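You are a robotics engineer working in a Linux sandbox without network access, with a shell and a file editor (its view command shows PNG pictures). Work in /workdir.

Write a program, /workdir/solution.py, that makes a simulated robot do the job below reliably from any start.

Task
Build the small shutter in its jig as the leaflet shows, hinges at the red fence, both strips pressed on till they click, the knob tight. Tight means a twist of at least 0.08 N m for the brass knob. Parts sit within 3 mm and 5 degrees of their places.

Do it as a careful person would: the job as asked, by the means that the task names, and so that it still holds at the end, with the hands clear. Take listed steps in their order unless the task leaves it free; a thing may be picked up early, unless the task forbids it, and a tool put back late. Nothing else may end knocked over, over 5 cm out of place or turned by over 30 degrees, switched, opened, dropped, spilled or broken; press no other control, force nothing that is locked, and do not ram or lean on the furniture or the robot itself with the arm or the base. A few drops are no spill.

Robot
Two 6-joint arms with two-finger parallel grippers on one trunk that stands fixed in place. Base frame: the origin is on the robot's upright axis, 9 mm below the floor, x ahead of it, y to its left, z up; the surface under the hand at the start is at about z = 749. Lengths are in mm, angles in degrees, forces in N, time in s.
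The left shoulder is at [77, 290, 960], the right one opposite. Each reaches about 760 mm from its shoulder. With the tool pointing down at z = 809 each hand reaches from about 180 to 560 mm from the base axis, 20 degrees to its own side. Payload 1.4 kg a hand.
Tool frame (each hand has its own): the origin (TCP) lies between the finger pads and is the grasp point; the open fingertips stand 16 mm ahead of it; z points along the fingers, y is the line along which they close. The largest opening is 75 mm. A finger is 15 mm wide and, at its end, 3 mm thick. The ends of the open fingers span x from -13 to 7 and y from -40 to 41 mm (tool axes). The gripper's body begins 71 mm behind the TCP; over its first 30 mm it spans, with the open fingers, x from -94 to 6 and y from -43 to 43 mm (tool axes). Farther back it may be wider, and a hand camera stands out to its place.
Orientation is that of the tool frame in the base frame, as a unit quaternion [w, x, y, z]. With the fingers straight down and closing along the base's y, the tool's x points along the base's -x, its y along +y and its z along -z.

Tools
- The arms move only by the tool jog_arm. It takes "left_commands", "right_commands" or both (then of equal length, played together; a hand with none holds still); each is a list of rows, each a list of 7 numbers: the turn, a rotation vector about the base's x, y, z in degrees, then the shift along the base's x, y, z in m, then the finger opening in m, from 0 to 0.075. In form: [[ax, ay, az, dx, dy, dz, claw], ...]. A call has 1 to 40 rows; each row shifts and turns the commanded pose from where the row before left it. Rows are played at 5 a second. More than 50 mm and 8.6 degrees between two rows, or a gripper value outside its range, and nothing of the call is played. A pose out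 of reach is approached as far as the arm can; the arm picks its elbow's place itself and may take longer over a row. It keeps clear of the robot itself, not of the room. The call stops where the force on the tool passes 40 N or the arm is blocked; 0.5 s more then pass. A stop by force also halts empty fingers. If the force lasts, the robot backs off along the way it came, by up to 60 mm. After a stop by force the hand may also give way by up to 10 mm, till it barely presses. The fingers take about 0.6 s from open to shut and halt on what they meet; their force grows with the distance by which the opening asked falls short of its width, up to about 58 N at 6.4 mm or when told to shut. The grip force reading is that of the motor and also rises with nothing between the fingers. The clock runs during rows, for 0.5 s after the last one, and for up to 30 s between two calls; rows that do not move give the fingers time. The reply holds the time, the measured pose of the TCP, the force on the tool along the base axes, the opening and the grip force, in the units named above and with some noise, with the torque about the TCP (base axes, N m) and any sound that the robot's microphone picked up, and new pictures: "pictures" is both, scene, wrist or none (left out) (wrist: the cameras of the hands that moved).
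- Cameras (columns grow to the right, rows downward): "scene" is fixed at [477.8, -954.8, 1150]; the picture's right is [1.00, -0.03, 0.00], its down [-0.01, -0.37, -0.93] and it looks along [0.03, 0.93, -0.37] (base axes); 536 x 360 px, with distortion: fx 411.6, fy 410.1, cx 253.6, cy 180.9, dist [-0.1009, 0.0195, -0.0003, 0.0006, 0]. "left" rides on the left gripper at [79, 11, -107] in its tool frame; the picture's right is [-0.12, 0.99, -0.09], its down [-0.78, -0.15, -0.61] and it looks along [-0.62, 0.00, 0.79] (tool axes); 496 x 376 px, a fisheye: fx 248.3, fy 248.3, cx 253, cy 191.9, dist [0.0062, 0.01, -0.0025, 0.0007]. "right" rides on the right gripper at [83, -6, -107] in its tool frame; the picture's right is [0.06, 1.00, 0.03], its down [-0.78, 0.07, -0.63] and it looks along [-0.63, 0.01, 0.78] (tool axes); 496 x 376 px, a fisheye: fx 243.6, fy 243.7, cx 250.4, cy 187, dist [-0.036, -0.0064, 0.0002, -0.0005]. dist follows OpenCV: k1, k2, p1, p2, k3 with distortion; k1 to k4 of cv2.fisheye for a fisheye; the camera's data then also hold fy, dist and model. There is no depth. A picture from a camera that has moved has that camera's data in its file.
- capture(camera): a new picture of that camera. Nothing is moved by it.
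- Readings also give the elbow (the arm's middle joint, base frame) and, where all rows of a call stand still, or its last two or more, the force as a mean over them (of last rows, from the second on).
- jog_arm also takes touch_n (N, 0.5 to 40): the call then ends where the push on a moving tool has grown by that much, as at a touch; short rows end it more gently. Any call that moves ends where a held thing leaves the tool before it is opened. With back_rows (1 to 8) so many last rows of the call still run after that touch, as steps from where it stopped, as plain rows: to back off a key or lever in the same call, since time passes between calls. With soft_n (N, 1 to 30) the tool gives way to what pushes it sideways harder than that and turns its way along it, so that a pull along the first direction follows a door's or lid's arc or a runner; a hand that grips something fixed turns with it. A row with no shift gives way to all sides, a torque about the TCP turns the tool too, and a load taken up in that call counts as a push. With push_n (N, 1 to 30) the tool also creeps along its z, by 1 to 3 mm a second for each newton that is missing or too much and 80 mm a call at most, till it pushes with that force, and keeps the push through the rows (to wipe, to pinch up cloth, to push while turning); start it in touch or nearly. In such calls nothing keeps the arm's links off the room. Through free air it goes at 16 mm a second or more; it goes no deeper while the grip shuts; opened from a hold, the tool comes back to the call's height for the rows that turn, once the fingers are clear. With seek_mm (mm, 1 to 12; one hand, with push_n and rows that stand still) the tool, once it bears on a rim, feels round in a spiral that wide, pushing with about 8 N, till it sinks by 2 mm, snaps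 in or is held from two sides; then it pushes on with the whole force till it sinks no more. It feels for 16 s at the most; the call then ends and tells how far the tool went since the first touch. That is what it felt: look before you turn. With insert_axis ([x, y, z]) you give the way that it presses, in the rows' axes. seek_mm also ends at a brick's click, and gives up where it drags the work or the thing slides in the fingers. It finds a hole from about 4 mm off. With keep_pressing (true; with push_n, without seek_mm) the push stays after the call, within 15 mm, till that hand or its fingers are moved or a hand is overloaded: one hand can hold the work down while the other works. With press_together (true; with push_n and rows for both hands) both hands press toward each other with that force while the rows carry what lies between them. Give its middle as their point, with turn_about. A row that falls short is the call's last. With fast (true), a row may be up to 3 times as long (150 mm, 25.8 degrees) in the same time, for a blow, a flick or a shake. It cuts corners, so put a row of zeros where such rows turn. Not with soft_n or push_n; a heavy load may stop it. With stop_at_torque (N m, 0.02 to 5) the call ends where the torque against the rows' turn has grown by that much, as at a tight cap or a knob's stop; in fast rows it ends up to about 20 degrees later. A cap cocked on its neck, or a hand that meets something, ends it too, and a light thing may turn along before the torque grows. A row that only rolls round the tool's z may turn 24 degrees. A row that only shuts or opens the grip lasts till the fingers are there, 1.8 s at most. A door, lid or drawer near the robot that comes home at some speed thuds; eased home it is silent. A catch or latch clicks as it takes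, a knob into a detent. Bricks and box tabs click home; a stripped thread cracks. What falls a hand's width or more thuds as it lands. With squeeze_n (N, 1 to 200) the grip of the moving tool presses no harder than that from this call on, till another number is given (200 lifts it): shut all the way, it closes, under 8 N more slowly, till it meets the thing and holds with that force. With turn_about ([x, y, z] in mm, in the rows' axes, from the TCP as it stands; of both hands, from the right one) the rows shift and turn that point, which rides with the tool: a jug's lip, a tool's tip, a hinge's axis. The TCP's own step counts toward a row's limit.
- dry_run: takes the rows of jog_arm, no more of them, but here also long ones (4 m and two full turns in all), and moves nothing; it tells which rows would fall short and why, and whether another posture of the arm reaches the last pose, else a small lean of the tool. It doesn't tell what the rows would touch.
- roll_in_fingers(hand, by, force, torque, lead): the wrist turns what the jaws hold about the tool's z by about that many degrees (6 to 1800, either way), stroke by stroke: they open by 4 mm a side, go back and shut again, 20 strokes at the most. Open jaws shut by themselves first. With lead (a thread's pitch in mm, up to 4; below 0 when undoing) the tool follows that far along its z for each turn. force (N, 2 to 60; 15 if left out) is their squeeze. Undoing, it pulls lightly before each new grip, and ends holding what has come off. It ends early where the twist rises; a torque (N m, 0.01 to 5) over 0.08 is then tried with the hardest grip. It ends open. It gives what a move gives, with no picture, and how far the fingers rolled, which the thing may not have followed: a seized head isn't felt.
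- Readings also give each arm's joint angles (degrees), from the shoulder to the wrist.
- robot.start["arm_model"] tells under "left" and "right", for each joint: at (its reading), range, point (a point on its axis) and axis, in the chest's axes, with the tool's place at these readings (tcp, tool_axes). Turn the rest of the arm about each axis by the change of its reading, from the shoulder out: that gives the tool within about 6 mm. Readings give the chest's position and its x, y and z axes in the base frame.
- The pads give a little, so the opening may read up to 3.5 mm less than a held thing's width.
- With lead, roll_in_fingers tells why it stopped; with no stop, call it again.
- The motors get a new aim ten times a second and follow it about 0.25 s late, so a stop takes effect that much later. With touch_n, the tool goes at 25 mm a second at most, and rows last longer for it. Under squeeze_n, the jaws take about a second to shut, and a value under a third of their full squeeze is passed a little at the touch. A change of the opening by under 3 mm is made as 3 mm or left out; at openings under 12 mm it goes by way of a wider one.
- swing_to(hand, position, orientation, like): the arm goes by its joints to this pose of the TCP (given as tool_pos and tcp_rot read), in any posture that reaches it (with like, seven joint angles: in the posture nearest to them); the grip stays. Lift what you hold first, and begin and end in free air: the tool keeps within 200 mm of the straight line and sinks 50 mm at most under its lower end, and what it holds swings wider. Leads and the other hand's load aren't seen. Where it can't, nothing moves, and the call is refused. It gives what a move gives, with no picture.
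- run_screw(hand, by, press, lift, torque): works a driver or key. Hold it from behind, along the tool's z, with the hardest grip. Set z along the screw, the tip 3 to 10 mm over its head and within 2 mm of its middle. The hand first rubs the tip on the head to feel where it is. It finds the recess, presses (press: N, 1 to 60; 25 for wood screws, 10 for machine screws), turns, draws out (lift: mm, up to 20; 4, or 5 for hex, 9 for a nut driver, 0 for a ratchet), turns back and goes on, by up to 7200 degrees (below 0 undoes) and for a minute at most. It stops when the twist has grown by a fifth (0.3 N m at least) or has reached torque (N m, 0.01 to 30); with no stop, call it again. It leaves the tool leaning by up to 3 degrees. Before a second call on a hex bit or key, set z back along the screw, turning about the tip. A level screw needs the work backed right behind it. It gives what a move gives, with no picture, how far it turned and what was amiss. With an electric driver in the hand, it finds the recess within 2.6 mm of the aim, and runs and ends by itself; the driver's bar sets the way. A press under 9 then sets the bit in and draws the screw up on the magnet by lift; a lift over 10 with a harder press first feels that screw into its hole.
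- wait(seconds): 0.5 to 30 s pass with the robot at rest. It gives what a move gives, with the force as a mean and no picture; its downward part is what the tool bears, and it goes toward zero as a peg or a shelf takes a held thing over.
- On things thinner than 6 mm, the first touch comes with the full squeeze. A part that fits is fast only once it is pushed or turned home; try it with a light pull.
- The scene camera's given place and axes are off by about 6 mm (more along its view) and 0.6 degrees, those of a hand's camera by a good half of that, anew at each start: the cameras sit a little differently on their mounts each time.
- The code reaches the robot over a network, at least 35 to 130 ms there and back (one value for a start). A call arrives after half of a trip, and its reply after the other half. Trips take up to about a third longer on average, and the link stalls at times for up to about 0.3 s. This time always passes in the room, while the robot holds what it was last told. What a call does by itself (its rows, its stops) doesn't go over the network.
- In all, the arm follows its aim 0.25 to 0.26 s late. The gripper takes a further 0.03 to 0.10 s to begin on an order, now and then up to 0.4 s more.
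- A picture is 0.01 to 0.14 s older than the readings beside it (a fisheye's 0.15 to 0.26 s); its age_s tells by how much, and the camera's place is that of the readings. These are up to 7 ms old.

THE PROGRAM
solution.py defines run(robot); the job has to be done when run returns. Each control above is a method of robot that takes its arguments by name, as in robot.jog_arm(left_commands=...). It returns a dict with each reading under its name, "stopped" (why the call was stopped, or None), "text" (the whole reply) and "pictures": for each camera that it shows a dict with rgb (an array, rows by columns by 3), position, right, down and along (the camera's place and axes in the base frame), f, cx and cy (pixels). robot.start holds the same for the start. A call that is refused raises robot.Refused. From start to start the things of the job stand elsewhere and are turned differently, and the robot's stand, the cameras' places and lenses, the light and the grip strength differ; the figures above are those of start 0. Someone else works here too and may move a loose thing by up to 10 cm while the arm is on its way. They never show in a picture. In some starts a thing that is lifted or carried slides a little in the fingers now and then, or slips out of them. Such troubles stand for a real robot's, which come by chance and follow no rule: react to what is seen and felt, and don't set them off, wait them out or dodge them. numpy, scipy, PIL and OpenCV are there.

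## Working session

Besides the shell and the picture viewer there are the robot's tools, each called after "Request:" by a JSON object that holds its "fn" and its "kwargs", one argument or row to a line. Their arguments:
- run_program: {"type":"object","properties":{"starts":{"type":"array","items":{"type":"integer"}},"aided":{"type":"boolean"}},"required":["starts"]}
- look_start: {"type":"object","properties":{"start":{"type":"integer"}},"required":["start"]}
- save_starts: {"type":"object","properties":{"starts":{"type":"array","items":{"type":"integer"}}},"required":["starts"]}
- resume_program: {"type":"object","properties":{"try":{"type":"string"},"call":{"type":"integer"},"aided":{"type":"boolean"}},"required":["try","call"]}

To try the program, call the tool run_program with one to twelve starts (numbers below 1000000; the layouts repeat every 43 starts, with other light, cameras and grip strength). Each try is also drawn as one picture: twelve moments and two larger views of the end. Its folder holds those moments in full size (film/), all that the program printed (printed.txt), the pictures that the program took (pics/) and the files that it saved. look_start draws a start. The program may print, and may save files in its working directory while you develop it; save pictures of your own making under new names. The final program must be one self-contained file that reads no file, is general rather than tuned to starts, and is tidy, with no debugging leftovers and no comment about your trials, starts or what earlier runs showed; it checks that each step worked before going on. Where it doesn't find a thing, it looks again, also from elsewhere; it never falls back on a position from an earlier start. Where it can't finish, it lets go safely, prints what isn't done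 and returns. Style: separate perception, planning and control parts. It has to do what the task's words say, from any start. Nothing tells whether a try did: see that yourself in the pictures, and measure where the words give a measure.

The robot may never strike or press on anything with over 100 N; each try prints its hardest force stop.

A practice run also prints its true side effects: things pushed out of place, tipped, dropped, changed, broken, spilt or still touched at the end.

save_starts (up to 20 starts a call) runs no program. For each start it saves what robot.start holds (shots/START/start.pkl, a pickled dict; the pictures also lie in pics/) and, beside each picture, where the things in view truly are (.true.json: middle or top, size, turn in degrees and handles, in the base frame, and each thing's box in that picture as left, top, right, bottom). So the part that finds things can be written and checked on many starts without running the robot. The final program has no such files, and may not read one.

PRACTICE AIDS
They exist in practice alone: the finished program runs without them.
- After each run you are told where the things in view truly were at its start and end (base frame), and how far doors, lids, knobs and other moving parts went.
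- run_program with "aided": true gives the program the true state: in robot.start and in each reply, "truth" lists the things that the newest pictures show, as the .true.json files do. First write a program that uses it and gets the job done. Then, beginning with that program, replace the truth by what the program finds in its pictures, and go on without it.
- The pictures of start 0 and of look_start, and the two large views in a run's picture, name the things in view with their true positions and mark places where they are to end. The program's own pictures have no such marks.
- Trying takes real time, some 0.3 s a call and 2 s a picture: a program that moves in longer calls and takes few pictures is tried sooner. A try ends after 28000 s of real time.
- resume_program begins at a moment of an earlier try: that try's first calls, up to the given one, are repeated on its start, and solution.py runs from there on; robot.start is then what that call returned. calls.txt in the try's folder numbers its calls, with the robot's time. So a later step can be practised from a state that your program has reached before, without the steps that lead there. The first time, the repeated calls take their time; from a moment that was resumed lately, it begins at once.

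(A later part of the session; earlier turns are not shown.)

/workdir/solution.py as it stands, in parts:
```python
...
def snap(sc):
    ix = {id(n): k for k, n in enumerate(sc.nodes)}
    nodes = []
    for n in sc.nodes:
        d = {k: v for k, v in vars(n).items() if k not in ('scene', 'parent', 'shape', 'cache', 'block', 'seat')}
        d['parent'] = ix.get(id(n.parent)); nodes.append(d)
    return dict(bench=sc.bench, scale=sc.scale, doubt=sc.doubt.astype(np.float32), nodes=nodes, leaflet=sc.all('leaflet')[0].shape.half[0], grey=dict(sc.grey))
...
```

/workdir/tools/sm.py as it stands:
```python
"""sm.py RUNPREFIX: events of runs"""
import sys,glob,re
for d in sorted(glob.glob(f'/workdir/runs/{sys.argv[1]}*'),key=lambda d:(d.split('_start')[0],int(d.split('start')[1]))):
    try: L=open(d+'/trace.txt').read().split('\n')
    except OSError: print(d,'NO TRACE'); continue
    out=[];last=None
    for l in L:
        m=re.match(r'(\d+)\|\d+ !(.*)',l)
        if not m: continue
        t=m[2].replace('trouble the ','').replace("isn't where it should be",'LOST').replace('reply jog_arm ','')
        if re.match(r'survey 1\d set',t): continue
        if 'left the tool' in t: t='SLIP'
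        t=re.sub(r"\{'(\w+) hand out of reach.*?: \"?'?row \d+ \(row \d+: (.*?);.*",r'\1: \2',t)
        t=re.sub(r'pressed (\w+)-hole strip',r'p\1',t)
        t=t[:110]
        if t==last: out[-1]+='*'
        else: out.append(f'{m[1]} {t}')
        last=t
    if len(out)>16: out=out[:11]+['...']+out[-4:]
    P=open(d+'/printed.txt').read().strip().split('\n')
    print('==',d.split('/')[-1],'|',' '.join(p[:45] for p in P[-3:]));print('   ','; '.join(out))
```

Request:
{"fn": "run_program", "kwargs": {
  "starts": [4,9,11,12,15,17,18,19,20,23,24,27],
  "aided": true
}}

```text
start 4: the program crashed; ended at 1172 s after 523 calls; force stops 0; side effects: none; picture: runs/035_start4/film.png
truly, at the start (base frame, mm): hinged stile middle [392.0, -392.0, 759.0], turned -1.0 degrees; studded stile middle [396.0, -482.0, 763.0], turned -9.0 degrees; cross rail middle [493.0, 152.0, 749.0], turned 171.0 degrees; cross rail middle [726.0, 120.0, 749.0], turned 18.0 degrees; louver slat middle [318.0, 302.0, 761.0], turned -74.0 degrees; louver slat middle [326.0, 274.0, 761.0], turned -74.0 degrees; louver slat middle [334.0, 246.0, 761.0], turned -74.0 degrees; louver slat middle [342.0, 218.0, 761.0], turned -74.0 degrees; louver slat middle [350.0, 190.0, 761.0], turned -74.0 degrees; louver slat middle [358.0, 162.0, 761.0], turned -74.0 degrees; louver slat middle [366.0, 134.0, 761.0], turned -74.0 degrees; louver slat middle [374.0, 106.0, 761.0], turned -74.0 degrees; two-hole strip middle [399.0, -551.0, 758.0], turned 178.0 degrees; three-hole strip middle [375.0, -612.0, 758.0], turned 177.0 degrees; brass knob middle [523.0, -252.0, 754.0], turned -44.0 degrees; slat rack middle [346.0, 204.0, 749.0], turned -74.0 degrees
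truly, at the end (base frame, mm): hinged stile middle [458.0, -170.0, 768.0], turned -95.0 degrees; studded stile middle [297.0, -155.0, 773.0], turned -95.0 degrees; cross rail middle [388.0, -28.0, 771.0], turned -95.0 degrees; cross rail middle [364.0, -296.0, 771.0], turned 85.0 degrees; louver slat middle [385.0, -67.0, 765.0], turned -95.0 degrees; louver slat middle [383.0, -94.0, 765.0], turned -95.0 degrees; louver slat middle [381.0, -122.0, 765.0], turned -95.0 degrees; louver slat middle [378.0, -149.0, 765.0], turned -95.0 degrees; louver slat middle [376.0, -176.0, 765.0], turned -95.0 degrees; louver slat middle [373.0, -203.0, 765.0], turned -95.0 degrees; louver slat middle [371.0, -230.0, 765.0], turned -95.0 degrees; louver slat middle [368.0, -257.0, 765.0], turned -95.0 degrees; two-hole strip middle [455.0, -169.0, 782.0], turned -95.0 degrees; three-hole strip middle [297.0, -155.0, 784.0], turned -95.0 degrees; brass knob middle [523.0, -252.0, 754.0], turned -44.0 degrees; slat rack middle [344.0, 209.0, 749.0], turned -74.0 degrees
523|1172 !crash RuntimeError: lost
calls 523 pics 184 cpu 80
Traceback (most recent call last):
  File "solution.py", line 2497, in run
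    _pk.dump(dict(start=_LOG.start, calls=_LOG.calls, shots=_LOG.shots, snaps=_LOG.snaps, end=snap(_LOG.scene)), open('log.pkl', 'wb'))
    ~~~~~~~~^^^^^^^^^^^^^^^^^^^^^^^^^^^^^^^^^^^^^^^^^^^^^^^^^^^^^^^^^^^^^^^^^^^^^^^^^^^^^^^^^^^^^^^^^^^^^^^^^^^^^^^^^^^^^^^^^^^^^^^^^^^
_pickle.PicklingError: Can't pickle <class '<run_path>.Shape'>: import of module '<run_path>' failed

start 9: the program crashed; ended at 1369 s after 607 calls; force stops 0; side effects: none; picture: runs/035_start9/film.png
truly, at the start (base frame, mm): hinged stile middle [404.0, -416.0, 758.0], turned 177.0 degrees; studded stile middle [357.0, -349.0, 763.0], turned -178.0 degrees; cross rail middle [503.0, 80.0, 747.0], turned 176.0 degrees; cross rail middle [543.0, 316.0, 747.0], turned 106.0 degrees; louver slat middle [266.0, 314.0, 760.0], turned -78.0 degrees; louver slat middle [272.0, 284.0, 760.0], turned -78.0 degrees; louver slat middle [278.0, 254.0, 760.0], turned -78.0 degrees; louver slat middle [284.0, 225.0, 760.0], turned -78.0 degrees; louver slat middle [290.0, 195.0, 760.0], turned -78.0 degrees; louver slat middle [297.0, 165.0, 760.0], turned -78.0 degrees; louver slat middle [303.0, 136.0, 760.0], turned -78.0 degrees; louver slat middle [309.0, 106.0, 760.0], turned -78.0 degrees; two-hole strip middle [391.0, -509.0, 757.0], turned 0.0 degrees; three-hole strip middle [401.0, -570.0, 757.0], turned 3.0 degrees; brass knob middle [583.0, -311.0, 753.0], turned 29.0 degrees; slat rack middle [287.0, 210.0, 748.0], turned -78.0 degrees
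truly, at the end (base frame, mm): hinged stile middle [456.0, -101.0, 768.0], turned -89.0 degrees; studded stile middle [289.0, -104.0, 772.0], turned -89.0 degrees; cross rail middle [374.0, -242.0, 771.0], turned 91.0 degrees; cross rail middle [367.0, 37.0, 771.0], turned 91.0 degrees; louver slat middle [369.0, -3.0, 765.0], turned -89.0 degrees; louver slat middle [370.0, -32.0, 765.0], turned -89.0 degrees; louver slat middle [370.0, -60.0, 765.0], turned -89.0 degrees; louver slat middle [370.0, -88.0, 765.0], turned 91.0 degrees; louver slat middle [371.0, -117.0, 765.0], turned 91.0 degrees; louver slat middle [372.0, -145.0, 765.0], turned 91.0 degrees; louver slat middle [373.0, -173.0, 765.0], turned -89.0 degrees; louver slat middle [374.0, -202.0, 765.0], turned -89.0 degrees; two-hole strip middle [453.0, -101.0, 782.0], turned 91.0 degrees; three-hole strip middle [289.0, -104.0, 782.0], turned 91.0 degrees; brass knob middle [289.0, -104.0, 799.0], turned 80.0 degrees; strip rest middle [394.0, -538.0, 747.0], turned -86.0 degrees
The shutter is built.
calls 607 pics 185 cpu 98
Traceback (most recent call last):
  File "solution.py", line 2497, in run
    _pk.dump(dict(start=_LOG.start, calls=_LOG.calls, shots=_LOG.shots, snaps=_LOG.snaps, end=snap(_LOG.scene)), open('log.pkl', 'wb'))
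    ~~~~~~~~^^^^^^^^^^^^^^^^^^^^^^^^^^^^^^^^^^^^^^^^^^^^^^^^^^^^^^^^^^^^^^^^^^^^^^^^^^^^^^^^^^^^^^^^^^^^^^^^^^^^^^^^^^^^^^^^^^^^^^^^^^^
_pickle.PicklingError: Can't pickle <class '<run_path>.Shape'>: import of module '<run_path>' failed

start 11: the program crashed; ended at 1222 s after 560 calls; force stops 0; side effects: none; picture: runs/035_start11/film.png
truly, at the start (base frame, mm): hinged stile middle [536.0, -129.0, 761.0], turned 14.0 degrees; studded stile middle [519.0, -225.0, 766.0], turned 16.0 degrees; cross rail middle [532.0, 392.0, 751.0], turned 5.0 degrees; cross rail middle [686.0, 478.0, 751.0], turned 79.0 degrees; louver slat middle [403.0, 465.0, 763.0], turned -86.0 degrees; louver slat middle [405.0, 435.0, 763.0], turned -86.0 degrees; louver slat middle [407.0, 405.0, 763.0], turned -86.0 degrees; louver slat middle [409.0, 376.0, 763.0], turned -86.0 degrees; louver slat middle [411.0, 346.0, 763.0], turned -86.0 degrees; louver slat middle [413.0, 316.0, 763.0], turned -86.0 degrees; louver slat middle [425.0, 287.0, 763.0], turned -87.0 degrees; louver slat middle [425.0, 258.0, 763.0], turned -86.0 degrees; two-hole strip middle [646.0, -308.0, 759.0], turned -166.0 degrees; three-hole strip middle [666.0, -367.0, 759.0], turned -171.0 degrees; brass knob middle [708.0, 44.0, 756.0], turned 170.0 degrees; slat rack middle [410.0, 361.0, 751.0], turned -86.0 degrees
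truly, at the end (base frame, mm): hinged stile middle [560.0, 81.0, 770.0], turned -81.0 degrees; studded stile middle [397.0, 57.0, 775.0], turned -81.0 degrees; cross rail middle [456.0, 204.0, 774.0], turned 98.0 degrees; cross rail middle [497.0, -67.0, 774.0], turned 98.0 degrees; louver slat middle [492.0, -27.0, 768.0], turned -81.0 degrees; louver slat middle [488.0, 0.0, 768.0], turned -81.0 degrees; louver slat middle [484.0, 28.0, 768.0], turned -81.0 degrees; louver slat middle [464.0, 165.0, 768.0], turned -81.0 degrees; louver slat middle [468.0, 138.0, 768.0], turned -81.0 degrees; louver slat middle [472.0, 111.0, 768.0], turned -81.0 degrees; louver slat middle [476.0, 83.0, 768.0], turned -81.0 degrees; louver slat middle [480.0, 56.0, 768.0], turned -81.0 degrees; two-hole strip middle [646.0, -308.0, 759.0], turned -166.0 degrees; three-hole strip middle [666.0, -367.0, 759.0], turned -171.0 degrees; brass knob middle [708.0, 44.0, 756.0], turned 170.0 degrees; slat rack middle [409.0, 361.0, 751.0], turned -87.0 degrees
560|1222 !crash RuntimeError: lost
calls 560 pics 204 cpu 92
Traceback (most recent call last):
  File "solution.py", line 2497, in run
    _pk.dump(dict(start=_LOG.start, calls=_LOG.calls, shots=_LOG.shots, snaps=_LOG.snaps, end=snap(_LOG.scene)), open('log.pkl', 'wb'))
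    ~~~~~~~~^^^^^^^^^^^^^^^^^^^^^^^^^^^^^^^^^^^^^^^^^^^^^^^^^^^^^^^^^^^^^^^^^^^^^^^^^^^^^^^^^^^^^^^^^^^^^^^^^^^^^^^^^^^^^^^^^^^^^^^^^^^
_pickle.PicklingError: Can't pickle <class '<run_path>.Shape'>: import of module '<run_path>' failed

start 12: the program crashed; ended at 2005 s after 830 calls; force stops 0; side effects: none; picture: runs/035_start12/film.png
truly, at the start (base frame, mm): hinged stile middle [530.0, -294.0, 766.0], turned 19.0 degrees; studded stile middle [542.0, -199.0, 771.0], turned 13.0 degrees; cross rail middle [519.0, 281.0, 755.0], turned 10.0 degrees; cross rail middle [605.0, 244.0, 755.0], turned 6.0 degrees; louver slat middle [380.0, 456.0, 768.0], turned -80.0 degrees; louver slat middle [385.0, 425.0, 768.0], turned -80.0 degrees; louver slat middle [390.0, 395.0, 768.0], turned -80.0 degrees; louver slat middle [395.0, 365.0, 768.0], turned -80.0 degrees; louver slat middle [401.0, 335.0, 768.0], turned -80.0 degrees; louver slat middle [406.0, 305.0, 768.0], turned -80.0 degrees; louver slat middle [411.0, 276.0, 768.0], turned -80.0 degrees; louver slat middle [416.0, 247.0, 762.0], turned -80.0 degrees; two-hole strip middle [683.0, -416.0, 764.0], turned -155.0 degrees; three-hole strip middle [663.0, -362.0, 764.0], turned -153.0 degrees; brass knob middle [672.0, 66.0, 761.0], turned -75.0 degrees; slat rack middle [390.0, 381.0, 756.0], turned -80.0 degrees
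truly, at the end (base frame, mm): hinged stile middle [571.0, 10.0, 776.0], turned -81.0 degrees; studded stile middle [404.0, -16.0, 781.0], turned -81.0 degrees; cross rail middle [464.0, 136.0, 779.0], turned 99.0 degrees; cross rail middle [508.0, -142.0, 779.0], turned 99.0 degrees; louver slat middle [492.0, -46.0, 773.0], turned -81.0 degrees; louver slat middle [479.0, 39.0, 773.0], turned -81.0 degrees; louver slat middle [470.0, 96.0, 773.0], turned -81.0 degrees; louver slat middle [496.0, -74.0, 773.0], turned 99.0 degrees; louver slat middle [474.0, 67.0, 773.0], turned -81.0 degrees; louver slat middle [483.0, 11.0, 773.0], turned -81.0 degrees; louver slat middle [487.0, -17.0, 773.0], turned -81.0 degrees; louver slat middle [501.0, -102.0, 773.0], turned 99.0 degrees; two-hole strip middle [568.0, 9.0, 791.0], turned -81.0 degrees; three-hole strip middle [404.0, -16.0, 791.0], turned -81.0 degrees; brass knob middle [404.0, -16.0, 808.0], turned -8.0 degrees; slat rack middle [391.0, 381.0, 756.0], turned -80.0 degrees
  ret = _var(a, axis=axis, dtype=dtype, out=out, ddof=ddof,
  arrmean = um.true_divide(arrmean, div, out=arrmean,
  ret = ret.dtype.type(ret / rcount)
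The shutter is built.
calls 830 pics 222 cpu 102
Traceback (most recent call last):
  File "solution.py", line 2497, in run
    _pk.dump(dict(start=_LOG.start, calls=_LOG.calls, shots=_LOG.shots, snaps=_LOG.snaps, end=snap(_LOG.scene)), open('log.pkl', 'wb'))
    ~~~~~~~~^^^^^^^^^^^^^^^^^^^^^^^^^^^^^^^^^^^^^^^^^^^^^^^^^^^^^^^^^^^^^^^^^^^^^^^^^^^^^^^^^^^^^^^^^^^^^^^^^^^^^^^^^^^^^^^^^^^^^^^^^^^
_pickle.PicklingError: Can't pickle <class '<run_path>.Shape'>: import of module '<run_path>' failed

start 15: the program crashed; ended at 1804 s after 753 calls; force stops 0; side effects: none; picture: runs/035_start15/film.png
truly, at the start (base frame, mm): hinged stile middle [463.0, -417.0, 755.0], turned 4.0 degrees; studded stile middle [491.0, -357.0, 760.0], turned 2.0 degrees; cross rail middle [633.0, 169.0, 745.0], turned 0.0 degrees; cross rail middle [744.0, 183.0, 745.0], turned -178.0 degrees; louver slat middle [467.0, 311.0, 757.0], turned -75.0 degrees; louver slat middle [475.0, 283.0, 757.0], turned -75.0 degrees; louver slat middle [483.0, 254.0, 757.0], turned -75.0 degrees; louver slat middle [491.0, 225.0, 757.0], turned -75.0 degrees; louver slat middle [498.0, 196.0, 757.0], turned -75.0 degrees; louver slat middle [506.0, 167.0, 757.0], turned -75.0 degrees; louver slat middle [514.0, 138.0, 757.0], turned -75.0 degrees; louver slat middle [522.0, 110.0, 757.0], turned -75.0 degrees; two-hole strip middle [510.0, -603.0, 754.0], turned 34.0 degrees; three-hole strip middle [486.0, -547.0, 754.0], turned 35.0 degrees; brass knob middle [608.0, -264.0, 750.0], turned 141.0 degrees; slat rack middle [495.0, 210.0, 745.0], turned -75.0 degrees
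truly, at the end (base frame, mm): hinged stile middle [583.0, -142.0, 764.0], turned -99.0 degrees; studded stile middle [420.0, -116.0, 769.0], turned -99.0 degrees; cross rail middle [522.0, 8.0, 768.0], turned 81.0 degrees; cross rail middle [478.0, -264.0, 768.0], turned -99.0 degrees; louver slat middle [515.0, -32.0, 762.0], turned -99.0 degrees; louver slat middle [489.0, -197.0, 762.0], turned 81.0 degrees; louver slat middle [510.0, -59.0, 762.0], turned -99.0 degrees; louver slat middle [506.0, -87.0, 762.0], turned 81.0 degrees; louver slat middle [501.0, -114.0, 762.0], turned 81.0 degrees; louver slat middle [497.0, -142.0, 762.0], turned 81.0 degrees; louver slat middle [493.0, -170.0, 762.0], turned 81.0 degrees; louver slat middle [484.0, -225.0, 762.0], turned 81.0 degrees; two-hole strip middle [580.0, -141.0, 779.0], turned 81.0 degrees; three-hole strip middle [420.0, -116.0, 779.0], turned 81.0 degrees; brass knob middle [420.0, -116.0, 796.0], turned 146.0 degrees; strip rest middle [497.0, -570.0, 744.0], turned -61.0 degrees
The shutter is built.
calls 753 pics 216 cpu 137
Traceback (most recent call last):
  File "solution.py", line 2497, in run
    _pk.dump(dict(start=_LOG.start, calls=_LOG.calls, shots=_LOG.shots, snaps=_LOG.snaps, end=snap(_LOG.scene)), open('log.pkl', 'wb'))
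    ~~~~~~~~^^^^^^^^^^^^^^^^^^^^^^^^^^^^^^^^^^^^^^^^^^^^^^^^^^^^^^^^^^^^^^^^^^^^^^^^^^^^^^^^^^^^^^^^^^^^^^^^^^^^^^^^^^^^^^^^^^^^^^^^^^^
_pickle.PicklingError: Can't pickle <class '<run_path>.Shape'>: import of module '<run_path>' failed

start 17: the program crashed; ended at 661 s after 287 calls; force stops 0; side effects: none; picture: runs/035_start17/film.png
truly, at the start (base frame, mm): hinged stile middle [373.0, -210.0, 757.0], turned -21.0 degrees; studded stile middle [304.0, -260.0, 761.0], turned -25.0 degrees; cross rail middle [512.0, 310.0, 747.0], turned -22.0 degrees; cross rail middle [778.0, 182.0, 747.0], turned -153.0 degrees; louver slat middle [416.0, 464.0, 759.0], turned -99.0 degrees; louver slat middle [411.0, 435.0, 759.0], turned -99.0 degrees; louver slat middle [406.0, 406.0, 759.0], turned -99.0 degrees; louver slat middle [402.0, 377.0, 759.0], turned -99.0 degrees; louver slat middle [377.0, 352.0, 759.0], turned -100.0 degrees; louver slat middle [392.0, 320.0, 759.0], turned -99.0 degrees; louver slat middle [387.0, 291.0, 759.0], turned -99.0 degrees; louver slat middle [383.0, 262.0, 759.0], turned -99.0 degrees; two-hole strip middle [362.0, -397.0, 755.0], turned 150.0 degrees; three-hole strip middle [338.0, -458.0, 755.0], turned -31.0 degrees; brass knob middle [506.0, -88.0, 752.0], turned -97.0 degrees; slat rack middle [399.0, 363.0, 747.0], turned -99.0 degrees
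truly, at the end (base frame, mm): hinged stile middle [474.0, -17.0, 766.0], turned -103.0 degrees; studded stile middle [316.0, 21.0, 771.0], turned -103.0 degrees; cross rail middle [425.0, 134.0, 769.0], turned -104.0 degrees; cross rail middle [363.0, -128.0, 769.0], turned -104.0 degrees; louver slat middle [373.0, -91.0, 764.0], turned -104.0 degrees; louver slat middle [378.0, -64.0, 764.0], turned -104.0 degrees; louver slat middle [406.0, 406.0, 759.0], turned -99.0 degrees; louver slat middle [401.0, 377.0, 759.0], turned -99.0 degrees; louver slat middle [377.0, 351.0, 759.0], turned -100.0 degrees; louver slat middle [392.0, 319.0, 759.0], turned -99.0 degrees; louver slat middle [387.0, 290.0, 759.0], turned -99.0 degrees; louver slat middle [383.0, 261.0, 759.0], turned -99.0 degrees; two-hole strip middle [362.0, -397.0, 755.0], turned 150.0 degrees; three-hole strip middle [338.0, -458.0, 755.0], turned -31.0 degrees; brass knob middle [506.0, -88.0, 752.0], turned -97.0 degrees; shutter leaflet middle [707.0, -181.0, 880.0], turned -99.0 degrees
287|660 !crash RuntimeError: lost
calls 287 pics 100 cpu 68
Traceback (most recent call last):
  File "solution.py", line 2497, in run
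    _pk.dump(dict(start=_LOG.start, calls=_LOG.calls, shots=_LOG.shots, snaps=_LOG.snaps, end=snap(_LOG.scene)), open('log.pkl', 'wb'))
    ~~~~~~~~^^^^^^^^^^^^^^^^^^^^^^^^^^^^^^^^^^^^^^^^^^^^^^^^^^^^^^^^^^^^^^^^^^^^^^^^^^^^^^^^^^^^^^^^^^^^^^^^^^^^^^^^^^^^^^^^^^^^^^^^^^^
_pickle.PicklingError: Can't pickle <class '<run_path>.Shape'>: import of module '<run_path>' failed

start 18: the program crashed; ended at 1478 s after 633 calls; force stops 0; side effects: none; picture: runs/035_start18/film.png
truly, at the start (base frame, mm): hinged stile middle [305.0, -634.0, 766.0], turned 7.0 degrees; studded stile middle [292.0, -385.0, 771.0], turned 178.0 degrees; cross rail middle [466.0, 132.0, 756.0], turned -12.0 degrees; cross rail middle [652.0, 158.0, 756.0], turned -96.0 degrees; louver slat middle [394.0, 303.0, 768.0], turned -111.0 degrees; louver slat middle [371.0, 280.0, 768.0], turned -111.0 degrees; louver slat middle [373.0, 247.0, 768.0], turned -111.0 degrees; louver slat middle [362.0, 219.0, 768.0], turned -111.0 degrees; louver slat middle [352.0, 190.0, 768.0], turned -111.0 degrees; louver slat middle [341.0, 162.0, 768.0], turned -111.0 degrees; louver slat middle [330.0, 134.0, 768.0], turned -111.0 degrees; louver slat middle [320.0, 106.0, 768.0], turned -111.0 degrees; two-hole strip middle [346.0, -477.0, 765.0], turned -13.0 degrees; three-hole strip middle [339.0, -536.0, 765.0], turned 165.0 degrees; brass knob middle [472.0, -335.0, 762.0], turned -1.0 degrees; slat rack middle [357.0, 204.0, 757.0], turned -111.0 degrees
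truly, at the end (base frame, mm): hinged stile middle [452.0, -137.0, 776.0], turned -102.0 degrees; studded stile middle [290.0, -103.0, 781.0], turned -102.0 degrees; cross rail middle [398.0, 17.0, 779.0], turned 78.0 degrees; cross rail middle [341.0, -255.0, 779.0], turned 78.0 degrees; louver slat middle [366.0, -133.0, 774.0], turned -102.0 degrees; louver slat middle [361.0, -161.0, 774.0], turned -102.0 degrees; louver slat middle [372.0, -106.0, 774.0], turned -102.0 degrees; louver slat middle [378.0, -78.0, 774.0], turned -102.0 degrees; louver slat middle [384.0, -50.0, 774.0], turned -102.0 degrees; louver slat middle [390.0, -23.0, 774.0], turned -102.0 degrees; louver slat middle [355.0, -188.0, 774.0], turned 78.0 degrees; louver slat middle [350.0, -216.0, 774.0], turned -102.0 degrees; two-hole strip middle [449.0, -136.0, 791.0], turned 78.0 degrees; three-hole strip middle [290.0, -103.0, 791.0], turned -102.0 degrees; brass knob middle [290.0, -103.0, 808.0], turned 91.0 degrees; strip rest middle [344.0, -503.0, 755.0], turned -94.0 degrees
The shutter is built.
calls 633 pics 184 cpu 100
Traceback (most recent call last):
  File "solution.py", line 2497, in run
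    _pk.dump(dict(start=_LOG.start, calls=_LOG.calls, shots=_LOG.shots, snaps=_LOG.snaps, end=snap(_LOG.scene)), open('log.pkl', 'wb'))
    ~~~~~~~~^^^^^^^^^^^^^^^^^^^^^^^^^^^^^^^^^^^^^^^^^^^^^^^^^^^^^^^^^^^^^^^^^^^^^^^^^^^^^^^^^^^^^^^^^^^^^^^^^^^^^^^^^^^^^^^^^^^^^^^^^^^
_pickle.PicklingError: Can't pickle <class '<run_path>.Shape'>: import of module '<run_path>' failed

start 19: the program crashed; ended at 1462 s after 657 calls; force stops 0; side effects: none; picture: runs/035_start19/film.png
truly, at the start (base frame, mm): hinged stile middle [391.0, -316.0, 755.0], turned -8.0 degrees; studded stile middle [361.0, -406.0, 760.0], turned -11.0 degrees; cross rail middle [559.0, 139.0, 744.0], turned -26.0 degrees; cross rail middle [618.0, 114.0, 744.0], turned -32.0 degrees; louver slat middle [478.0, 351.0, 757.0], turned -121.0 degrees; louver slat middle [474.0, 318.0, 757.0], turned -121.0 degrees; louver slat middle [459.0, 292.0, 757.0], turned -121.0 degrees; louver slat middle [444.0, 266.0, 757.0], turned -121.0 degrees; louver slat middle [428.0, 240.0, 757.0], turned -121.0 degrees; louver slat middle [413.0, 214.0, 757.0], turned -121.0 degrees; louver slat middle [397.0, 188.0, 757.0], turned -121.0 degrees; louver slat middle [382.0, 162.0, 757.0], turned -121.0 degrees; two-hole strip middle [316.0, -534.0, 752.0], turned 169.0 degrees; three-hole strip middle [332.0, -469.0, 752.0], turned -13.0 degrees; brass knob middle [529.0, -97.0, 750.0], turned -38.0 degrees; slat rack middle [436.0, 253.0, 745.0], turned -121.0 degrees
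truly, at the end (base frame, mm): hinged stile middle [472.0, -129.0, 764.0], turned -105.0 degrees; studded stile middle [310.0, -86.0, 769.0], turned -105.0 degrees; cross rail middle [425.0, 28.0, 768.0], turned 75.0 degrees; cross rail middle [355.0, -242.0, 768.0], turned 75.0 degrees; louver slat middle [366.0, -203.0, 762.0], turned -105.0 degrees; louver slat middle [373.0, -176.0, 762.0], turned -105.0 degrees; louver slat middle [380.0, -148.0, 762.0], turned -105.0 degrees; louver slat middle [387.0, -121.0, 762.0], turned -105.0 degrees; louver slat middle [394.0, -93.0, 762.0], turned -105.0 degrees; louver slat middle [402.0, -66.0, 762.0], turned -105.0 degrees; louver slat middle [409.0, -38.0, 762.0], turned -105.0 degrees; louver slat middle [416.0, -11.0, 762.0], turned -105.0 degrees; two-hole strip middle [469.0, -128.0, 779.0], turned -104.0 degrees; three-hole strip middle [310.0, -86.0, 779.0], turned 75.0 degrees; brass knob middle [310.0, -86.0, 796.0], turned 1.0 degrees; strip rest middle [320.0, -503.0, 743.0], turned -105.0 degrees
The shutter is built.
calls 657 pics 195 cpu 91
Traceback (most recent call last):
  File "solution.py", line 2497, in run
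    _pk.dump(dict(start=_LOG.start, calls=_LOG.calls, shots=_LOG.shots, snaps=_LOG.snaps, end=snap(_LOG.scene)), open('log.pkl', 'wb'))
    ~~~~~~~~^^^^^^^^^^^^^^^^^^^^^^^^^^^^^^^^^^^^^^^^^^^^^^^^^^^^^^^^^^^^^^^^^^^^^^^^^^^^^^^^^^^^^^^^^^^^^^^^^^^^^^^^^^^^^^^^^^^^^^^^^^^
_pickle.PicklingError: Can't pickle <class '<run_path>.Shape'>: import of module '<run_path>' failed

start 20: the program crashed; ended at 1482 s after 642 calls; force stops 0; side effects: none; picture: runs/035_start20/film.png
truly, at the start (base frame, mm): hinged stile middle [410.0, -247.0, 748.0], turned 4.0 degrees; studded stile middle [442.0, -177.0, 753.0], turned -1.0 degrees; cross rail middle [480.0, 379.0, 738.0], turned -14.0 degrees; cross rail middle [642.0, 446.0, 738.0], turned 42.0 degrees; louver slat middle [317.0, 532.0, 750.0], turned -83.0 degrees; louver slat middle [320.0, 502.0, 750.0], turned -83.0 degrees; louver slat middle [324.0, 472.0, 750.0], turned -83.0 degrees; louver slat middle [328.0, 442.0, 750.0], turned -83.0 degrees; louver slat middle [326.0, 411.0, 750.0], turned -82.0 degrees; louver slat middle [336.0, 382.0, 750.0], turned -83.0 degrees; louver slat middle [339.0, 353.0, 750.0], turned -83.0 degrees; louver slat middle [343.0, 323.0, 750.0], turned -83.0 degrees; two-hole strip middle [512.0, -345.0, 747.0], turned -6.0 degrees; three-hole strip middle [516.0, -404.0, 747.0], turned 173.0 degrees; brass knob middle [532.0, -68.0, 743.0], turned 150.0 degrees; slat rack middle [330.0, 427.0, 738.0], turned -83.0 degrees
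truly, at the end (base frame, mm): hinged stile middle [478.0, 67.0, 758.0], turned -87.0 degrees; studded stile middle [313.0, 58.0, 763.0], turned -87.0 degrees; cross rail middle [387.0, 201.0, 761.0], turned -87.0 degrees; cross rail middle [402.0, -76.0, 761.0], turned 93.0 degrees; louver slat middle [399.0, -36.0, 755.0], turned -87.0 degrees; louver slat middle [398.0, -8.0, 755.0], turned -87.0 degrees; louver slat middle [388.0, 161.0, 755.0], turned -87.0 degrees; louver slat middle [390.0, 133.0, 755.0], turned -87.0 degrees; louver slat middle [391.0, 105.0, 755.0], turned -87.0 degrees; louver slat middle [393.0, 77.0, 755.0], turned -87.0 degrees; louver slat middle [396.0, 20.0, 755.0], turned -87.0 degrees; louver slat middle [395.0, 49.0, 755.0], turned -87.0 degrees; two-hole strip middle [475.0, 66.0, 772.0], turned 93.0 degrees; three-hole strip middle [313.0, 58.0, 772.0], turned -87.0 degrees; brass knob middle [313.0, 58.0, 789.0], turned 91.0 degrees; slat rack middle [330.0, 429.0, 738.0], turned -83.0 degrees
The shutter is built.
calls 642 pics 194 cpu 90
Traceback (most recent call last):
  File "solution.py", line 2497, in run
    _pk.dump(dict(start=_LOG.start, calls=_LOG.calls, shots=_LOG.shots, snaps=_LOG.snaps, end=snap(_LOG.scene)), open('log.pkl', 'wb'))
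    ~~~~~~~~^^^^^^^^^^^^^^^^^^^^^^^^^^^^^^^^^^^^^^^^^^^^^^^^^^^^^^^^^^^^^^^^^^^^^^^^^^^^^^^^^^^^^^^^^^^^^^^^^^^^^^^^^^^^^^^^^^^^^^^^^^^
_pickle.PicklingError: Can't pickle <class '<run_path>.Shape'>: import of module '<run_path>' failed

start 23: the program crashed; ended at 1584 s after 685 calls; force stops 0; side effects: none; picture: runs/035_start23/film.png
truly, at the start (base frame, mm): hinged stile middle [520.0, -471.0, 758.0], turned 8.0 degrees; studded stile middle [532.0, -389.0, 762.0], turned -6.0 degrees; cross rail middle [568.0, 185.0, 748.0], turned -10.0 degrees; cross rail middle [652.0, 256.0, 748.0], turned -173.0 degrees; louver slat middle [403.0, 249.0, 760.0], turned -76.0 degrees; louver slat middle [410.0, 220.0, 760.0], turned -76.0 degrees; louver slat middle [418.0, 192.0, 760.0], turned -76.0 degrees; louver slat middle [425.0, 163.0, 760.0], turned -76.0 degrees; louver slat middle [432.0, 134.0, 760.0], turned -76.0 degrees; louver slat middle [439.0, 106.0, 760.0], turned -76.0 degrees; louver slat middle [446.0, 77.0, 760.0], turned -76.0 degrees; louver slat middle [454.0, 49.0, 760.0], turned -76.0 degrees; two-hole strip middle [497.0, -637.0, 756.0], turned 170.0 degrees; three-hole strip middle [508.0, -579.0, 756.0], turned -10.0 degrees; brass knob middle [596.0, -290.0, 753.0], turned -14.0 degrees; slat rack middle [428.0, 149.0, 748.0], turned -76.0 degrees
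truly, at the end (base frame, mm): hinged stile middle [561.0, -164.0, 767.0], turned -93.0 degrees; studded stile middle [398.0, -156.0, 772.0], turned -93.0 degrees; cross rail middle [484.0, -24.0, 770.0], turned 87.0 degrees; cross rail middle [472.0, -295.0, 770.0], turned -93.0 degrees; louver slat middle [482.0, -63.0, 765.0], turned -93.0 degrees; louver slat middle [481.0, -91.0, 765.0], turned 87.0 degrees; louver slat middle [479.0, -118.0, 765.0], turned 87.0 degrees; louver slat middle [478.0, -146.0, 765.0], turned -93.0 degrees; louver slat middle [477.0, -173.0, 765.0], turned -93.0 degrees; louver slat middle [476.0, -201.0, 765.0], turned -93.0 degrees; louver slat middle [474.0, -229.0, 765.0], turned -93.0 degrees; louver slat middle [473.0, -256.0, 765.0], turned -93.0 degrees; two-hole strip middle [558.0, -164.0, 782.0], turned -93.0 degrees; three-hole strip middle [398.0, -156.0, 782.0], turned 87.0 degrees; brass knob middle [398.0, -156.0, 798.0], turned 173.0 degrees; strip rest middle [502.0, -609.0, 746.0], turned -100.0 degrees
The shutter is built.
calls 685 pics 203 cpu 95
Traceback (most recent call last):
  File "solution.py", line 2497, in run
    _pk.dump(dict(start=_LOG.start, calls=_LOG.calls, shots=_LOG.shots, snaps=_LOG.snaps, end=snap(_LOG.scene)), open('log.pkl', 'wb'))
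    ~~~~~~~~^^^^^^^^^^^^^^^^^^^^^^^^^^^^^^^^^^^^^^^^^^^^^^^^^^^^^^^^^^^^^^^^^^^^^^^^^^^^^^^^^^^^^^^^^^^^^^^^^^^^^^^^^^^^^^^^^^^^^^^^^^^
_pickle.PicklingError: Can't pickle <class '<run_path>.Shape'>: import of module '<run_path>' failed

start 24: the program crashed; ended at 1466 s after 646 calls; force stops 0; side effects: none; picture: runs/035_start24/film.png
truly, at the start (base frame, mm): hinged stile middle [416.0, -293.0, 756.0], turned -10.0 degrees; studded stile middle [399.0, -367.0, 761.0], turned -9.0 degrees; cross rail middle [511.0, 229.0, 746.0], turned -179.0 degrees; cross rail middle [641.0, 318.0, 746.0], turned -19.0 degrees; louver slat middle [380.0, 363.0, 758.0], turned -100.0 degrees; louver slat middle [375.0, 333.0, 758.0], turned -100.0 degrees; louver slat middle [370.0, 304.0, 758.0], turned -100.0 degrees; louver slat middle [365.0, 274.0, 758.0], turned -100.0 degrees; louver slat middle [359.0, 245.0, 758.0], turned -100.0 degrees; louver slat middle [354.0, 215.0, 758.0], turned -100.0 degrees; louver slat middle [349.0, 186.0, 758.0], turned -100.0 degrees; louver slat middle [344.0, 156.0, 758.0], turned -100.0 degrees; two-hole strip middle [371.0, -461.0, 756.0], turned 171.0 degrees; three-hole strip middle [358.0, -526.0, 756.0], turned -4.0 degrees; brass knob middle [548.0, -186.0, 752.0], turned 123.0 degrees; strip rest middle [365.0, -495.0, 745.0], turned -93.0 degrees
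truly, at the end (base frame, mm): hinged stile middle [499.0, -81.0, 766.0], turned -96.0 degrees; studded stile middle [335.0, -62.0, 771.0], turned -96.0 degrees; cross rail middle [431.0, 67.0, 769.0], turned 84.0 degrees; cross rail middle [401.0, -209.0, 769.0], turned -96.0 degrees; louver slat middle [415.0, -85.0, 763.0], turned -96.0 degrees; louver slat middle [418.0, -57.0, 763.0], turned -96.0 degrees; louver slat middle [412.0, -113.0, 763.0], turned -96.0 degrees; louver slat middle [424.0, -1.0, 763.0], turned -96.0 degrees; louver slat middle [427.0, 27.0, 763.0], turned -96.0 degrees; louver slat middle [408.0, -141.0, 763.0], turned -96.0 degrees; louver slat middle [421.0, -29.0, 763.0], turned -96.0 degrees; louver slat middle [405.0, -169.0, 763.0], turned 84.0 degrees; two-hole strip middle [496.0, -80.0, 781.0], turned -96.0 degrees; three-hole strip middle [335.0, -62.0, 781.0], turned 84.0 degrees; brass knob middle [335.0, -62.0, 798.0], turned 24.0 degrees; strip rest middle [365.0, -495.0, 745.0], turned -93.0 degrees
The shutter is built.
calls 646 pics 200 cpu 87
Traceback (most recent call last):
  File "solution.py", line 2497, in run
    _pk.dump(dict(start=_LOG.start, calls=_LOG.calls, shots=_LOG.shots, snaps=_LOG.snaps, end=snap(_LOG.scene)), open('log.pkl', 'wb'))
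    ~~~~~~~~^^^^^^^^^^^^^^^^^^^^^^^^^^^^^^^^^^^^^^^^^^^^^^^^^^^^^^^^^^^^^^^^^^^^^^^^^^^^^^^^^^^^^^^^^^^^^^^^^^^^^^^^^^^^^^^^^^^^^^^^^^^
_pickle.PicklingError: Can't pickle <class '<run_path>.Shape'>: import of module '<run_path>' failed

start 27: the program crashed; ended at 476 s after 198 calls; force stops 0; side effects: shutter rail1 is still touched; picture: runs/035_start27/film.png
truly, at the start (base frame, mm): hinged stile middle [453.0, -447.0, 756.0], turned 159.0 degrees; studded stile middle [475.0, -368.0, 761.0], turned 153.0 degrees; cross rail middle [647.0, 308.0, 746.0], turned -35.0 degrees; cross rail middle [673.0, -2.0, 746.0], turned 165.0 degrees; louver slat middle [476.0, 308.0, 758.0], turned -92.0 degrees; louver slat middle [475.0, 277.0, 758.0], turned -92.0 degrees; louver slat middle [467.0, 247.0, 758.0], turned -92.0 degrees; louver slat middle [473.0, 216.0, 758.0], turned -92.0 degrees; louver slat middle [471.0, 186.0, 758.0], turned -92.0 degrees; louver slat middle [470.0, 156.0, 758.0], turned -92.0 degrees; louver slat middle [469.0, 125.0, 758.0], turned -92.0 degrees; louver slat middle [468.0, 95.0, 758.0], turned -92.0 degrees; two-hole strip middle [439.0, -609.0, 755.0], turned -19.0 degrees; three-hole strip middle [466.0, -548.0, 755.0], turned 168.0 degrees; brass knob middle [678.0, -313.0, 751.0], turned 16.0 degrees; slat rack middle [472.0, 201.0, 747.0], turned -92.0 degrees
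truly, at the end (base frame, mm): hinged stile middle [580.0, -153.0, 766.0], turned -100.0 degrees; studded stile middle [414.0, -124.0, 771.0], turned -100.0 degrees; cross rail middle [520.0, 0.0, 769.0], turned -100.0 degrees; cross rail middle [347.0, 427.0, 884.0], turned -60.0 degrees; louver slat middle [476.0, 308.0, 758.0], turned -92.0 degrees; louver slat middle [475.0, 277.0, 758.0], turned -92.0 degrees; louver slat middle [467.0, 247.0, 758.0], turned -92.0 degrees; louver slat middle [473.0, 216.0, 758.0], turned -92.0 degrees; louver slat middle [471.0, 186.0, 758.0], turned -92.0 degrees; louver slat middle [470.0, 156.0, 758.0], turned -92.0 degrees; louver slat middle [469.0, 125.0, 758.0], turned -92.0 degrees; louver slat middle [468.0, 95.0, 758.0], turned -92.0 degrees; two-hole strip middle [439.0, -609.0, 755.0], turned -19.0 degrees; three-hole strip middle [466.0, -548.0, 755.0], turned 168.0 degrees; brass knob middle [582.0, -354.0, 751.0], turned -84.0 degrees; strip rest middle [456.0, -578.0, 745.0], turned -112.0 degrees
Giving up: too many tries at one step.
Not done: right cross rail, slat 1 from the right, slat 2 from the right, slat 3 from the right, slat 4 from the right, slat 5 from the right, slat 6 from the right, slat 7 from the right, slat 8 from the right, two-hole strip, three-hole strip, knob.
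calls 198 pics 69 cpu 76
Traceback (most recent call last):
  File "solution.py", line 2497, in run
    _pk.dump(dict(start=_LOG.start, calls=_LOG.calls, shots=_LOG.shots, snaps=_LOG.snaps, end=snap(_LOG.scene)), open('log.pkl', 'wb'))
    ~~~~~~~~^^^^^^^^^^^^^^^^^^^^^^^^^^^^^^^^^^^^^^^^^^^^^^^^^^^^^^^^^^^^^^^^^^^^^^^^^^^^^^^^^^^^^^^^^^^^^^^^^^^^^^^^^^^^^^^^^^^^^^^^^^^
_pickle.PicklingError: Can't pickle <class '<run_path>.Shape'>: import of module '<run_path>' failed
```

```bash
cd /workdir && sed -i "s/'block', 'seat')/'block', 'seat', 'palm')/" tools/devhooks.py && grep -c "'palm'" tools/devhooks.py && python3 tools/sm.py 035 | sed 's/File "sol.*//; s/_pk.dump.*//' | cut -c1-900
```

```text
1
== 035_start4 |     
    125 dragged [-54.11  -1.3   -0.  ] [-51.61  -1.07   2.58] [0.7, -0.2, 3.3]; 134 search cross rail True [672.35 127.01 749.6 ]; 485 {'heard': 'snap'}; 486 ptwo 14 True; 515 three-hole strip LOST; 523 search three-hole strip False [ 296.03 -153.92  786.35]; 523 crash RuntimeError: lost
== 035_start9 |     
    444 {'heard': 'snap'}; 445 ptwo 14 True; 482 {'heard': 'snap'}; 483 pthree 14 True; 603 tightened right 29 0.05 45 [ 0.03  0.02 -0.02  0.01  0.09  0.15  0.18  0.24] 0.03
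== 035_start11 |     
    31 trouble out of reach of the left arm; 33 knob LOST; 42 search knob True [697.85  28.35 760.51]; 49 knob LOST; 57 search knob True [702.89  26.75 760.47]; 132 SLIP; 132 right arm met something; 141 search studded stile True [ 518.55 -181.17  760.94]; 149 studded stile LOST; 157 search studded stile True [ 455.59 -203.24  761.41]; 209 SLIP; ...; 220 search cross rail True [536.52 380.21 753.69]; 551 slat LOST; 560 search slat False [455.78 152.63 775.89]; 560 crash RuntimeError: lost
== 035_start12 |     
    147 hinged stile didn't go in; 527 {'heard': 'snap'}; 528 pthree 14 True; 575 two-hole strip didn't go in; 625 {'heard': 'snap'}; 626 ptwo 14 True; 768 SLIP; 768 left arm met something; 785 SLIP; 785 left arm met something; 804 SLIP; 804 left arm met something; 826 tightened left 31 0.02 5 [0.13 0.11 0.13 0.11 0.19] nan
== 035_start15 |     
    171 dragged [-50.3  -27.94  -0.  ] [-49.83 -31.38   2.06] [3.5, 0.1, 1.3]; 180 search cross rail True [700.27 131.95 746.23]; 187 dragged [-46.95  -6.17  -0.  ] [-44.54  -6.68  -0.56] [2.7, 0.5, 2.6]; 196 search cross rail True [664.51 123.85 746.2 ]; 558 {'heard': 'snap'}; 559 pthree 14 True; 606 {'heard': 'snap'}; 607 ptwo 14 True; 749 tightened right 31 0.04 50 [0.04 0.06 0.02 0.02 0.17 0.13 0.13 0.13] 0.02
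== 035_start17 |     
    144 dragged [-30.37 -33.49  -0.  ] [-27.98 -36.08   1.85] [-0.9, 1.8, 3.4]; 153 search cross rail True [752.19 138.84 747.66]; 161 dragged [-36.58 -22.71  -0.  ] [-38.77 -23.87  -4.98] [6.5, -0.1, 0.2]; 170 search cross rail True [719.91 118.74 747.66]; 279 slat LOST; 287 search slat False [378.25 -69.19 767.03]; 287 crash RuntimeError: lost
== 035_start18 |     
    456 {'heard': 'snap'}; 457 ptwo 22 True; 498 {'heard': 'snap'}; 499 pthree 14 True; 629 tightened right 27 0.03 49 [ 0.04 -0.02  0.05  0.05  0.2   0.21  0.26  0.2 ] 0.02
== 035_start19 |     
    174 SLIP; 174 right arm was stopped on its way; 183 search cross rail True [ 495.67 -299.09  745.7 ]; 480 {'heard': 'snap'}; 481 ptwo 14 True; 519 {'heard': 'snap'}; 520 pthree 22 True; 653 tightened left 32 0.04 44 [0.06 0.04 0.01 0.01 0.18 0.2  0.19 0.19] 0.02
== 035_start20 |     
    205 slat 1 from the right didn't go in; 455 {'heard': 'snap'}; 456 pthree 14 True; 499 {'heard': 'snap'}; 500 ptwo 22 True; 637 tightened left 32 0.04 45 [ 0.02 -0.01  0.02  0.05  0.1   0.19  0.15  0.13] 0.02
== 035_start23 |     
    34 knob LOST; 42 search knob True [ 646.21 -346.96  752.69]; 154 dragged [-133.62   -3.01   -0.  ] [-139.97   -1.71   -7.06] [0.6, 0.2, 1.1]; 163 search cross rail True [525.78 233.61 746.79]; 502 {'heard': 'snap'}; 503 pthree 14 True; 543 {'heard': 'snap'}; 544 ptwo 14 True; 681 tightened right 32 0.02 52 [ 0.02 -0.   -0.01  0.03  0.23  0.29  0.24  0.21] 0.02
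== 035_start24 |     
    122 cross rail LOST; 130 search cross rail True [507.45 295.13 748.17]; 474 {'heard': 'snap'}; 475 pthree 14 True; 516 {'heard': 'snap'}; 517 ptwo 22 True; 642 tightened right 32 0.04 44 [0.01 0.03 0.04 0.03 0.14 0.13 0.12 0.21] 0.02
== 035_start27 |     
    33 knob LOST; 42 search knob True [ 670.54 -342.39  751.87]; 158 dragged [-26.7    8.85  -0.  ] [-26.22   7.72   0.29] [0.3, -2.1, 2.2]; 168 search cross rail True [653.56  25.26 746.51]; 176 dragged [-24.51  10.53  -0.  ] [-22.31  10.76   0.8 ] [4.4, -1.6, 3.0]; 186 search cross rail True [648.15  31.36 746.63]; 196 trouble out of reach of the left arm************************
```

```bash
cd /workdir && t(){ echo "== $1"; awk -F'|' -v a=$2 -v b=$3 '$1>=a && $1<=b' runs/035_start$1/trace.txt | grep -v -E "$4" | cut -c1-170; }; t 4 502 515 'settle|fixed'; t 17 271 279 'settle|fixed'; t 11 543 551 'settle|fixed'; t 11 28 49 'guess|round|fixed'; t 27 186 196 'guess|fixed' | head -16; grep -h felt runs/035*/trace.txt | awk '{print $3,$4}' | sort -k2 -n | awk '{printf "%s:%s ",$1,$2}' | tail -c 400
```

```text
== 4
502|1126 sight three-hole strip [61. 56. 36. 23.] [-0.71 -0.02  0.67 -0.04  0.13  0.06]
502|1126 sight three-hole strip [59. 51. 36. 29.] [-1.29 -0.05  1.06 -0.08  0.04  0.08]
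502|1126 lined 0.66 [-0.02 -0.53  1.94 -0.03  0.54  1.38] [0.36 0.26 0.42 0.8  0.18 0.08]
507|1150 felt 121.00 5.52 [-2.26  0.64 -5.37] [ 0.62 -4.07 -4.88] [-1.43 -0.84 -6.11]
508|1152 inserted [ 1.73  0.46  0.3   1.73 -0.08  1.36]
508|1152 inserted [ 1.73  0.46  0.3   1.73 -0.08  1.36]
510|1152 sight three-hole strip [59. 54. 41. 26.] [ 0.13 -0.08  0.08  0.09 -0.01  0.04]
510|1152 sight three-hole strip [61. 56. 42. 27.] [ 0.5  -0.08  0.04  0.04 -0.05  0.04]
510|1152 in three-hole strip right [ 1.7  0.2  0.5  1.7 -0.4  1.5]
510|1152 inserted [ 1.72  0.16  0.45  1.71 -0.42  1.54]
515|1157 sight three-hole strip [135. 115.  41.  32.] [ 0.13 -0.19  0.13  0.02  0.04 -0.08]
515|1157 sight three-hole strip [158. 137.  42.  38.] [-0.16 -0.16  1.54  2.62  0.04 -0.03]
515|1157 sits three-hole strip [158. 137.  42.  38.] [ 1.5  0.1  2.1  1.5 -0.7  2.9]
515|1157 !trouble the three-hole strip isn't where it should be
== 17
271|630 sight slat [34. 25. 33. 25.] [ 0.    0.09  0.14 -0.45  0.12  0.01]
271|630 sight slat [34. 24. 33. 25.] [-0.12  0.06  0.35 -0.2   0.13  0.02]
271|630 lined 0.95 [-0.69  0.09 -1.15 -0.69 -0.57 -1.56] [0.37 0.28 0.53 0.78 0.38 0.19]
272|635 inserted [ 0.41 -0.19  1.11  0.41 -0.76  1.79]
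272|635 inserted [ 0.41 -0.19  1.11  0.41 -0.76  1.79]
274|635 sight slat [31. 21. 23. 17.] [-0.03 -0.08  0.21  0.26  0.04 -0.03]
274|635 sight slat [31. 24. 25. 20.] [-0.03 -0.08  1.31  0.19 -0.41 -0.07]
274|635 in slat 2 from the right left [-0.1 -0.7  1.4 -0.1 -1.5  2. ]
274|635 inserted [-0.05 -0.68  1.43 -0.06 -1.54  2.04]
279|640 sight slat [37. 26.  6.  3.] [-0.14  0.08 -0.08 -0.05  0.   -0.02]
279|640 sight slat [57. 34. 28. 23.] [  0.46   2.86 -16.69  16.12   3.88  -0.96]
279|640 sits slat 2 from the right [57. 34. 28. 23.] [-0.2  2.3  5.7 -0.5 -2.7 -2.3]
279|640 !trouble the slat isn't where it should be
== 11
543|1192 inserted [1.35 1.61 3.14 1.35 1.25 4.06]
544|1194 inserted [ 0.3   0.58 -0.77  0.3   0.81 -0.78]
546|1194 sight slat [23. 20. 18. 12.] [-0.07 -0.    0.12 -0.14  0.04  0.01]
546|1194 sight slat [23. 21. 20. 14.] [-1.05 -0.03  0.27 -0.25  1.39  0.02]
546|1194 in slat 8 from the right left [ 0.7  0.1 -0.7  0.7  0.6 -0.6]
546|1194 inserted [ 0.71  0.11 -0.71  0.71  0.59 -0.63]
551|1200 sight slat [69. 45.  6.  5.] [ 0.1   0.08 -0.02 -0.09  0.   -0.  ]
551|1200 sight slat [58. 51. 12.  9.] [-1.74  0.84 -8.3   4.78  0.68 -0.14]
551|1200 sits slat 8 from the right [58. 51. 12.  9.] [-1.2  0.8  5.7 -1.2  0.7  4. ]
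551|1200 !trouble the slat isn't where it should be
== 11
28|46 refit [1852, 1846, 1850, 1849]
28|46 marks three-hole strip 0.31 0.01 0.00
28|46 marks two-hole strip 0.01 0.01 0.00
28|46 marks studded stile 0.16 0.01 0.26
28|46 marks hinged stile 0.01 0.36 0.00
28|46 refit [4831, 4806]
28|46 rack [410.95 352.95] 0 [0.96 0.96 0.84 0.91 0.91 0.89 0.85 0.76]
28|46 rack [413.02 323.41] -29.97 [0.11 0.9  0.95 0.86 0.87 0.86 0.83 0.8 ]
28|46 rack [409.11 382.76] 29.97 [0.96 0.86 0.93 0.9  0.88 0.84 0.76 0.  ]
28|46 rack [415.15 293.49] 0 [0.01 0.11 0.9  0.94 0.87 0.86 0.86 0.81]
28|46 rack [416.93 263.68] -29.97 [0.   0.   0.12 0.9  0.95 0.87 0.88 0.85]
28|46 rack [413.48 323.38] 29.97 [0.11 0.91 0.93 0.87 0.86 0.85 0.82 0.8 ]
28|46 !survey 16 set()
28|46 move knob 33.35 False left left False False
31|72 sight knob [ 0.  0. 27. 15.] [ 0.56 -0.5   0.01  0.   -0.    0.  ]
31|72 sight knob [ 0.  0. 27. 12.] [ 4.38 -2.62  0.01 -0.   -0.   -0.03]
31|72 !trouble out of reach of the left arm
31|72 move knob 35.51 False left left False False
33|75 sight knob [ 0.  0. 27. 13.] [ 0.85  0.5   0.02 -0.   -0.   -0.  ]
33|75 sight knob [ 0.  0. 27. 12.] [ 4.08  0.47  0.01 -0.   -0.    0.01]
33|75 !trouble the knob isn't where it should be
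42|94 !search knob True [697.85  28.35 760.51]
42|94 move knob 20.54 False left left False False
44|103 sight knob [ 0.  0. 26. 16.] [ 0.48 -0.38  0.02 -0.   -0.   -0.  ]
44|103 sight knob [ 0.  0. 26. 16.] [ 5.06 -1.46  0.01 -0.   -0.   -0.06]
45|107 settle left 29.00 [-2.02 -2.66  9.08] 0.75
46|109 settle left 29.00 [-3.35 -0.79 -4.36] 0.50
47|112 settle left 29.00 [-3.07  0.88 -2.97] 0.34
48|115 settle left 29.00 [-2.29  1.82 -4.96] 0.29
49|115 sight knob [ 0.  0. 23. 11.] [-0.05  0.12  0.03 -0.01  0.    0.  ]
49|115 sight knob [ 0.  0. 23. 14.] [ 6.7  -1.88  0.04 -0.01  0.    0.05]
49|115 !trouble the knob isn't where it should be
== 27
186|415 !search cross rail True [648.15  31.36 746.63]
186|415 moves [np.float64(37.2)]
186|415 move cross rail 37.18 False left left False False
189|428 sight cross rail [53. 53. 54. 54.] [-1.    0.46  0.05  0.    0.01 -0.19]
189|428 sight cross rail [53. 53. 54. 54.] [-1.3   0.49  0.07  0.    0.02 -0.22]
190|432 settle left 47.00 [-1.44 -0.09 -3.62] -0.14
191|432 sight cross rail [ 5.  5. 54. 48.] [-1.18 -0.2   0.12  0.01 -0.01  0.01]
191|432 sight cross rail [ 5.  5. 54. 49.] [-2.61 -0.83  0.13  0.    0.    0.43]
192|435 settle left 46.00 [ 1.04 -0.93  1.26] -0.23
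193|438 down 3.98 [-2.22  2.29 -2.83 -0.15 -0.09  0.17]
194|440 settle left 47.00 [ 1.06 -1.02  2.26] -0.36
195|442 gripped 30.90 31.88 [-4.23  3.06 -1.97 -0.2  -0.66  0.51]
196|444 moves [np.float64(25.8)]
196|444 move cross rail 25.78 True left left False False
196|444 !trouble out of reach of the left arm
:5.41 119.00:5.43 121.00:5.52 95.00:5.67 64.00:5.86 62.00:5.92 29.00:5.94 74.00:5.96 109.00:6.10 103.00:6.15 74.00:6.28 78.00:6.28 116.00:6.33 105.00:6.39 83.00:6.42 58.00:6.44 57.00:6.50 92.00:6.53 114.00:6.54 65.00:6.55 72.00:6.66 59.00:6.75 65.00:6.75 38.00:6.79 102.00:6.81 57.00:6.81 74.00:6.82 97.00:6.99 61.00:7.15 44.00:7.25 63.00:7.34 53.00:7.53 65.00:7.57 100.00:7.68 57.00:7.73 85.00:7.93 
```

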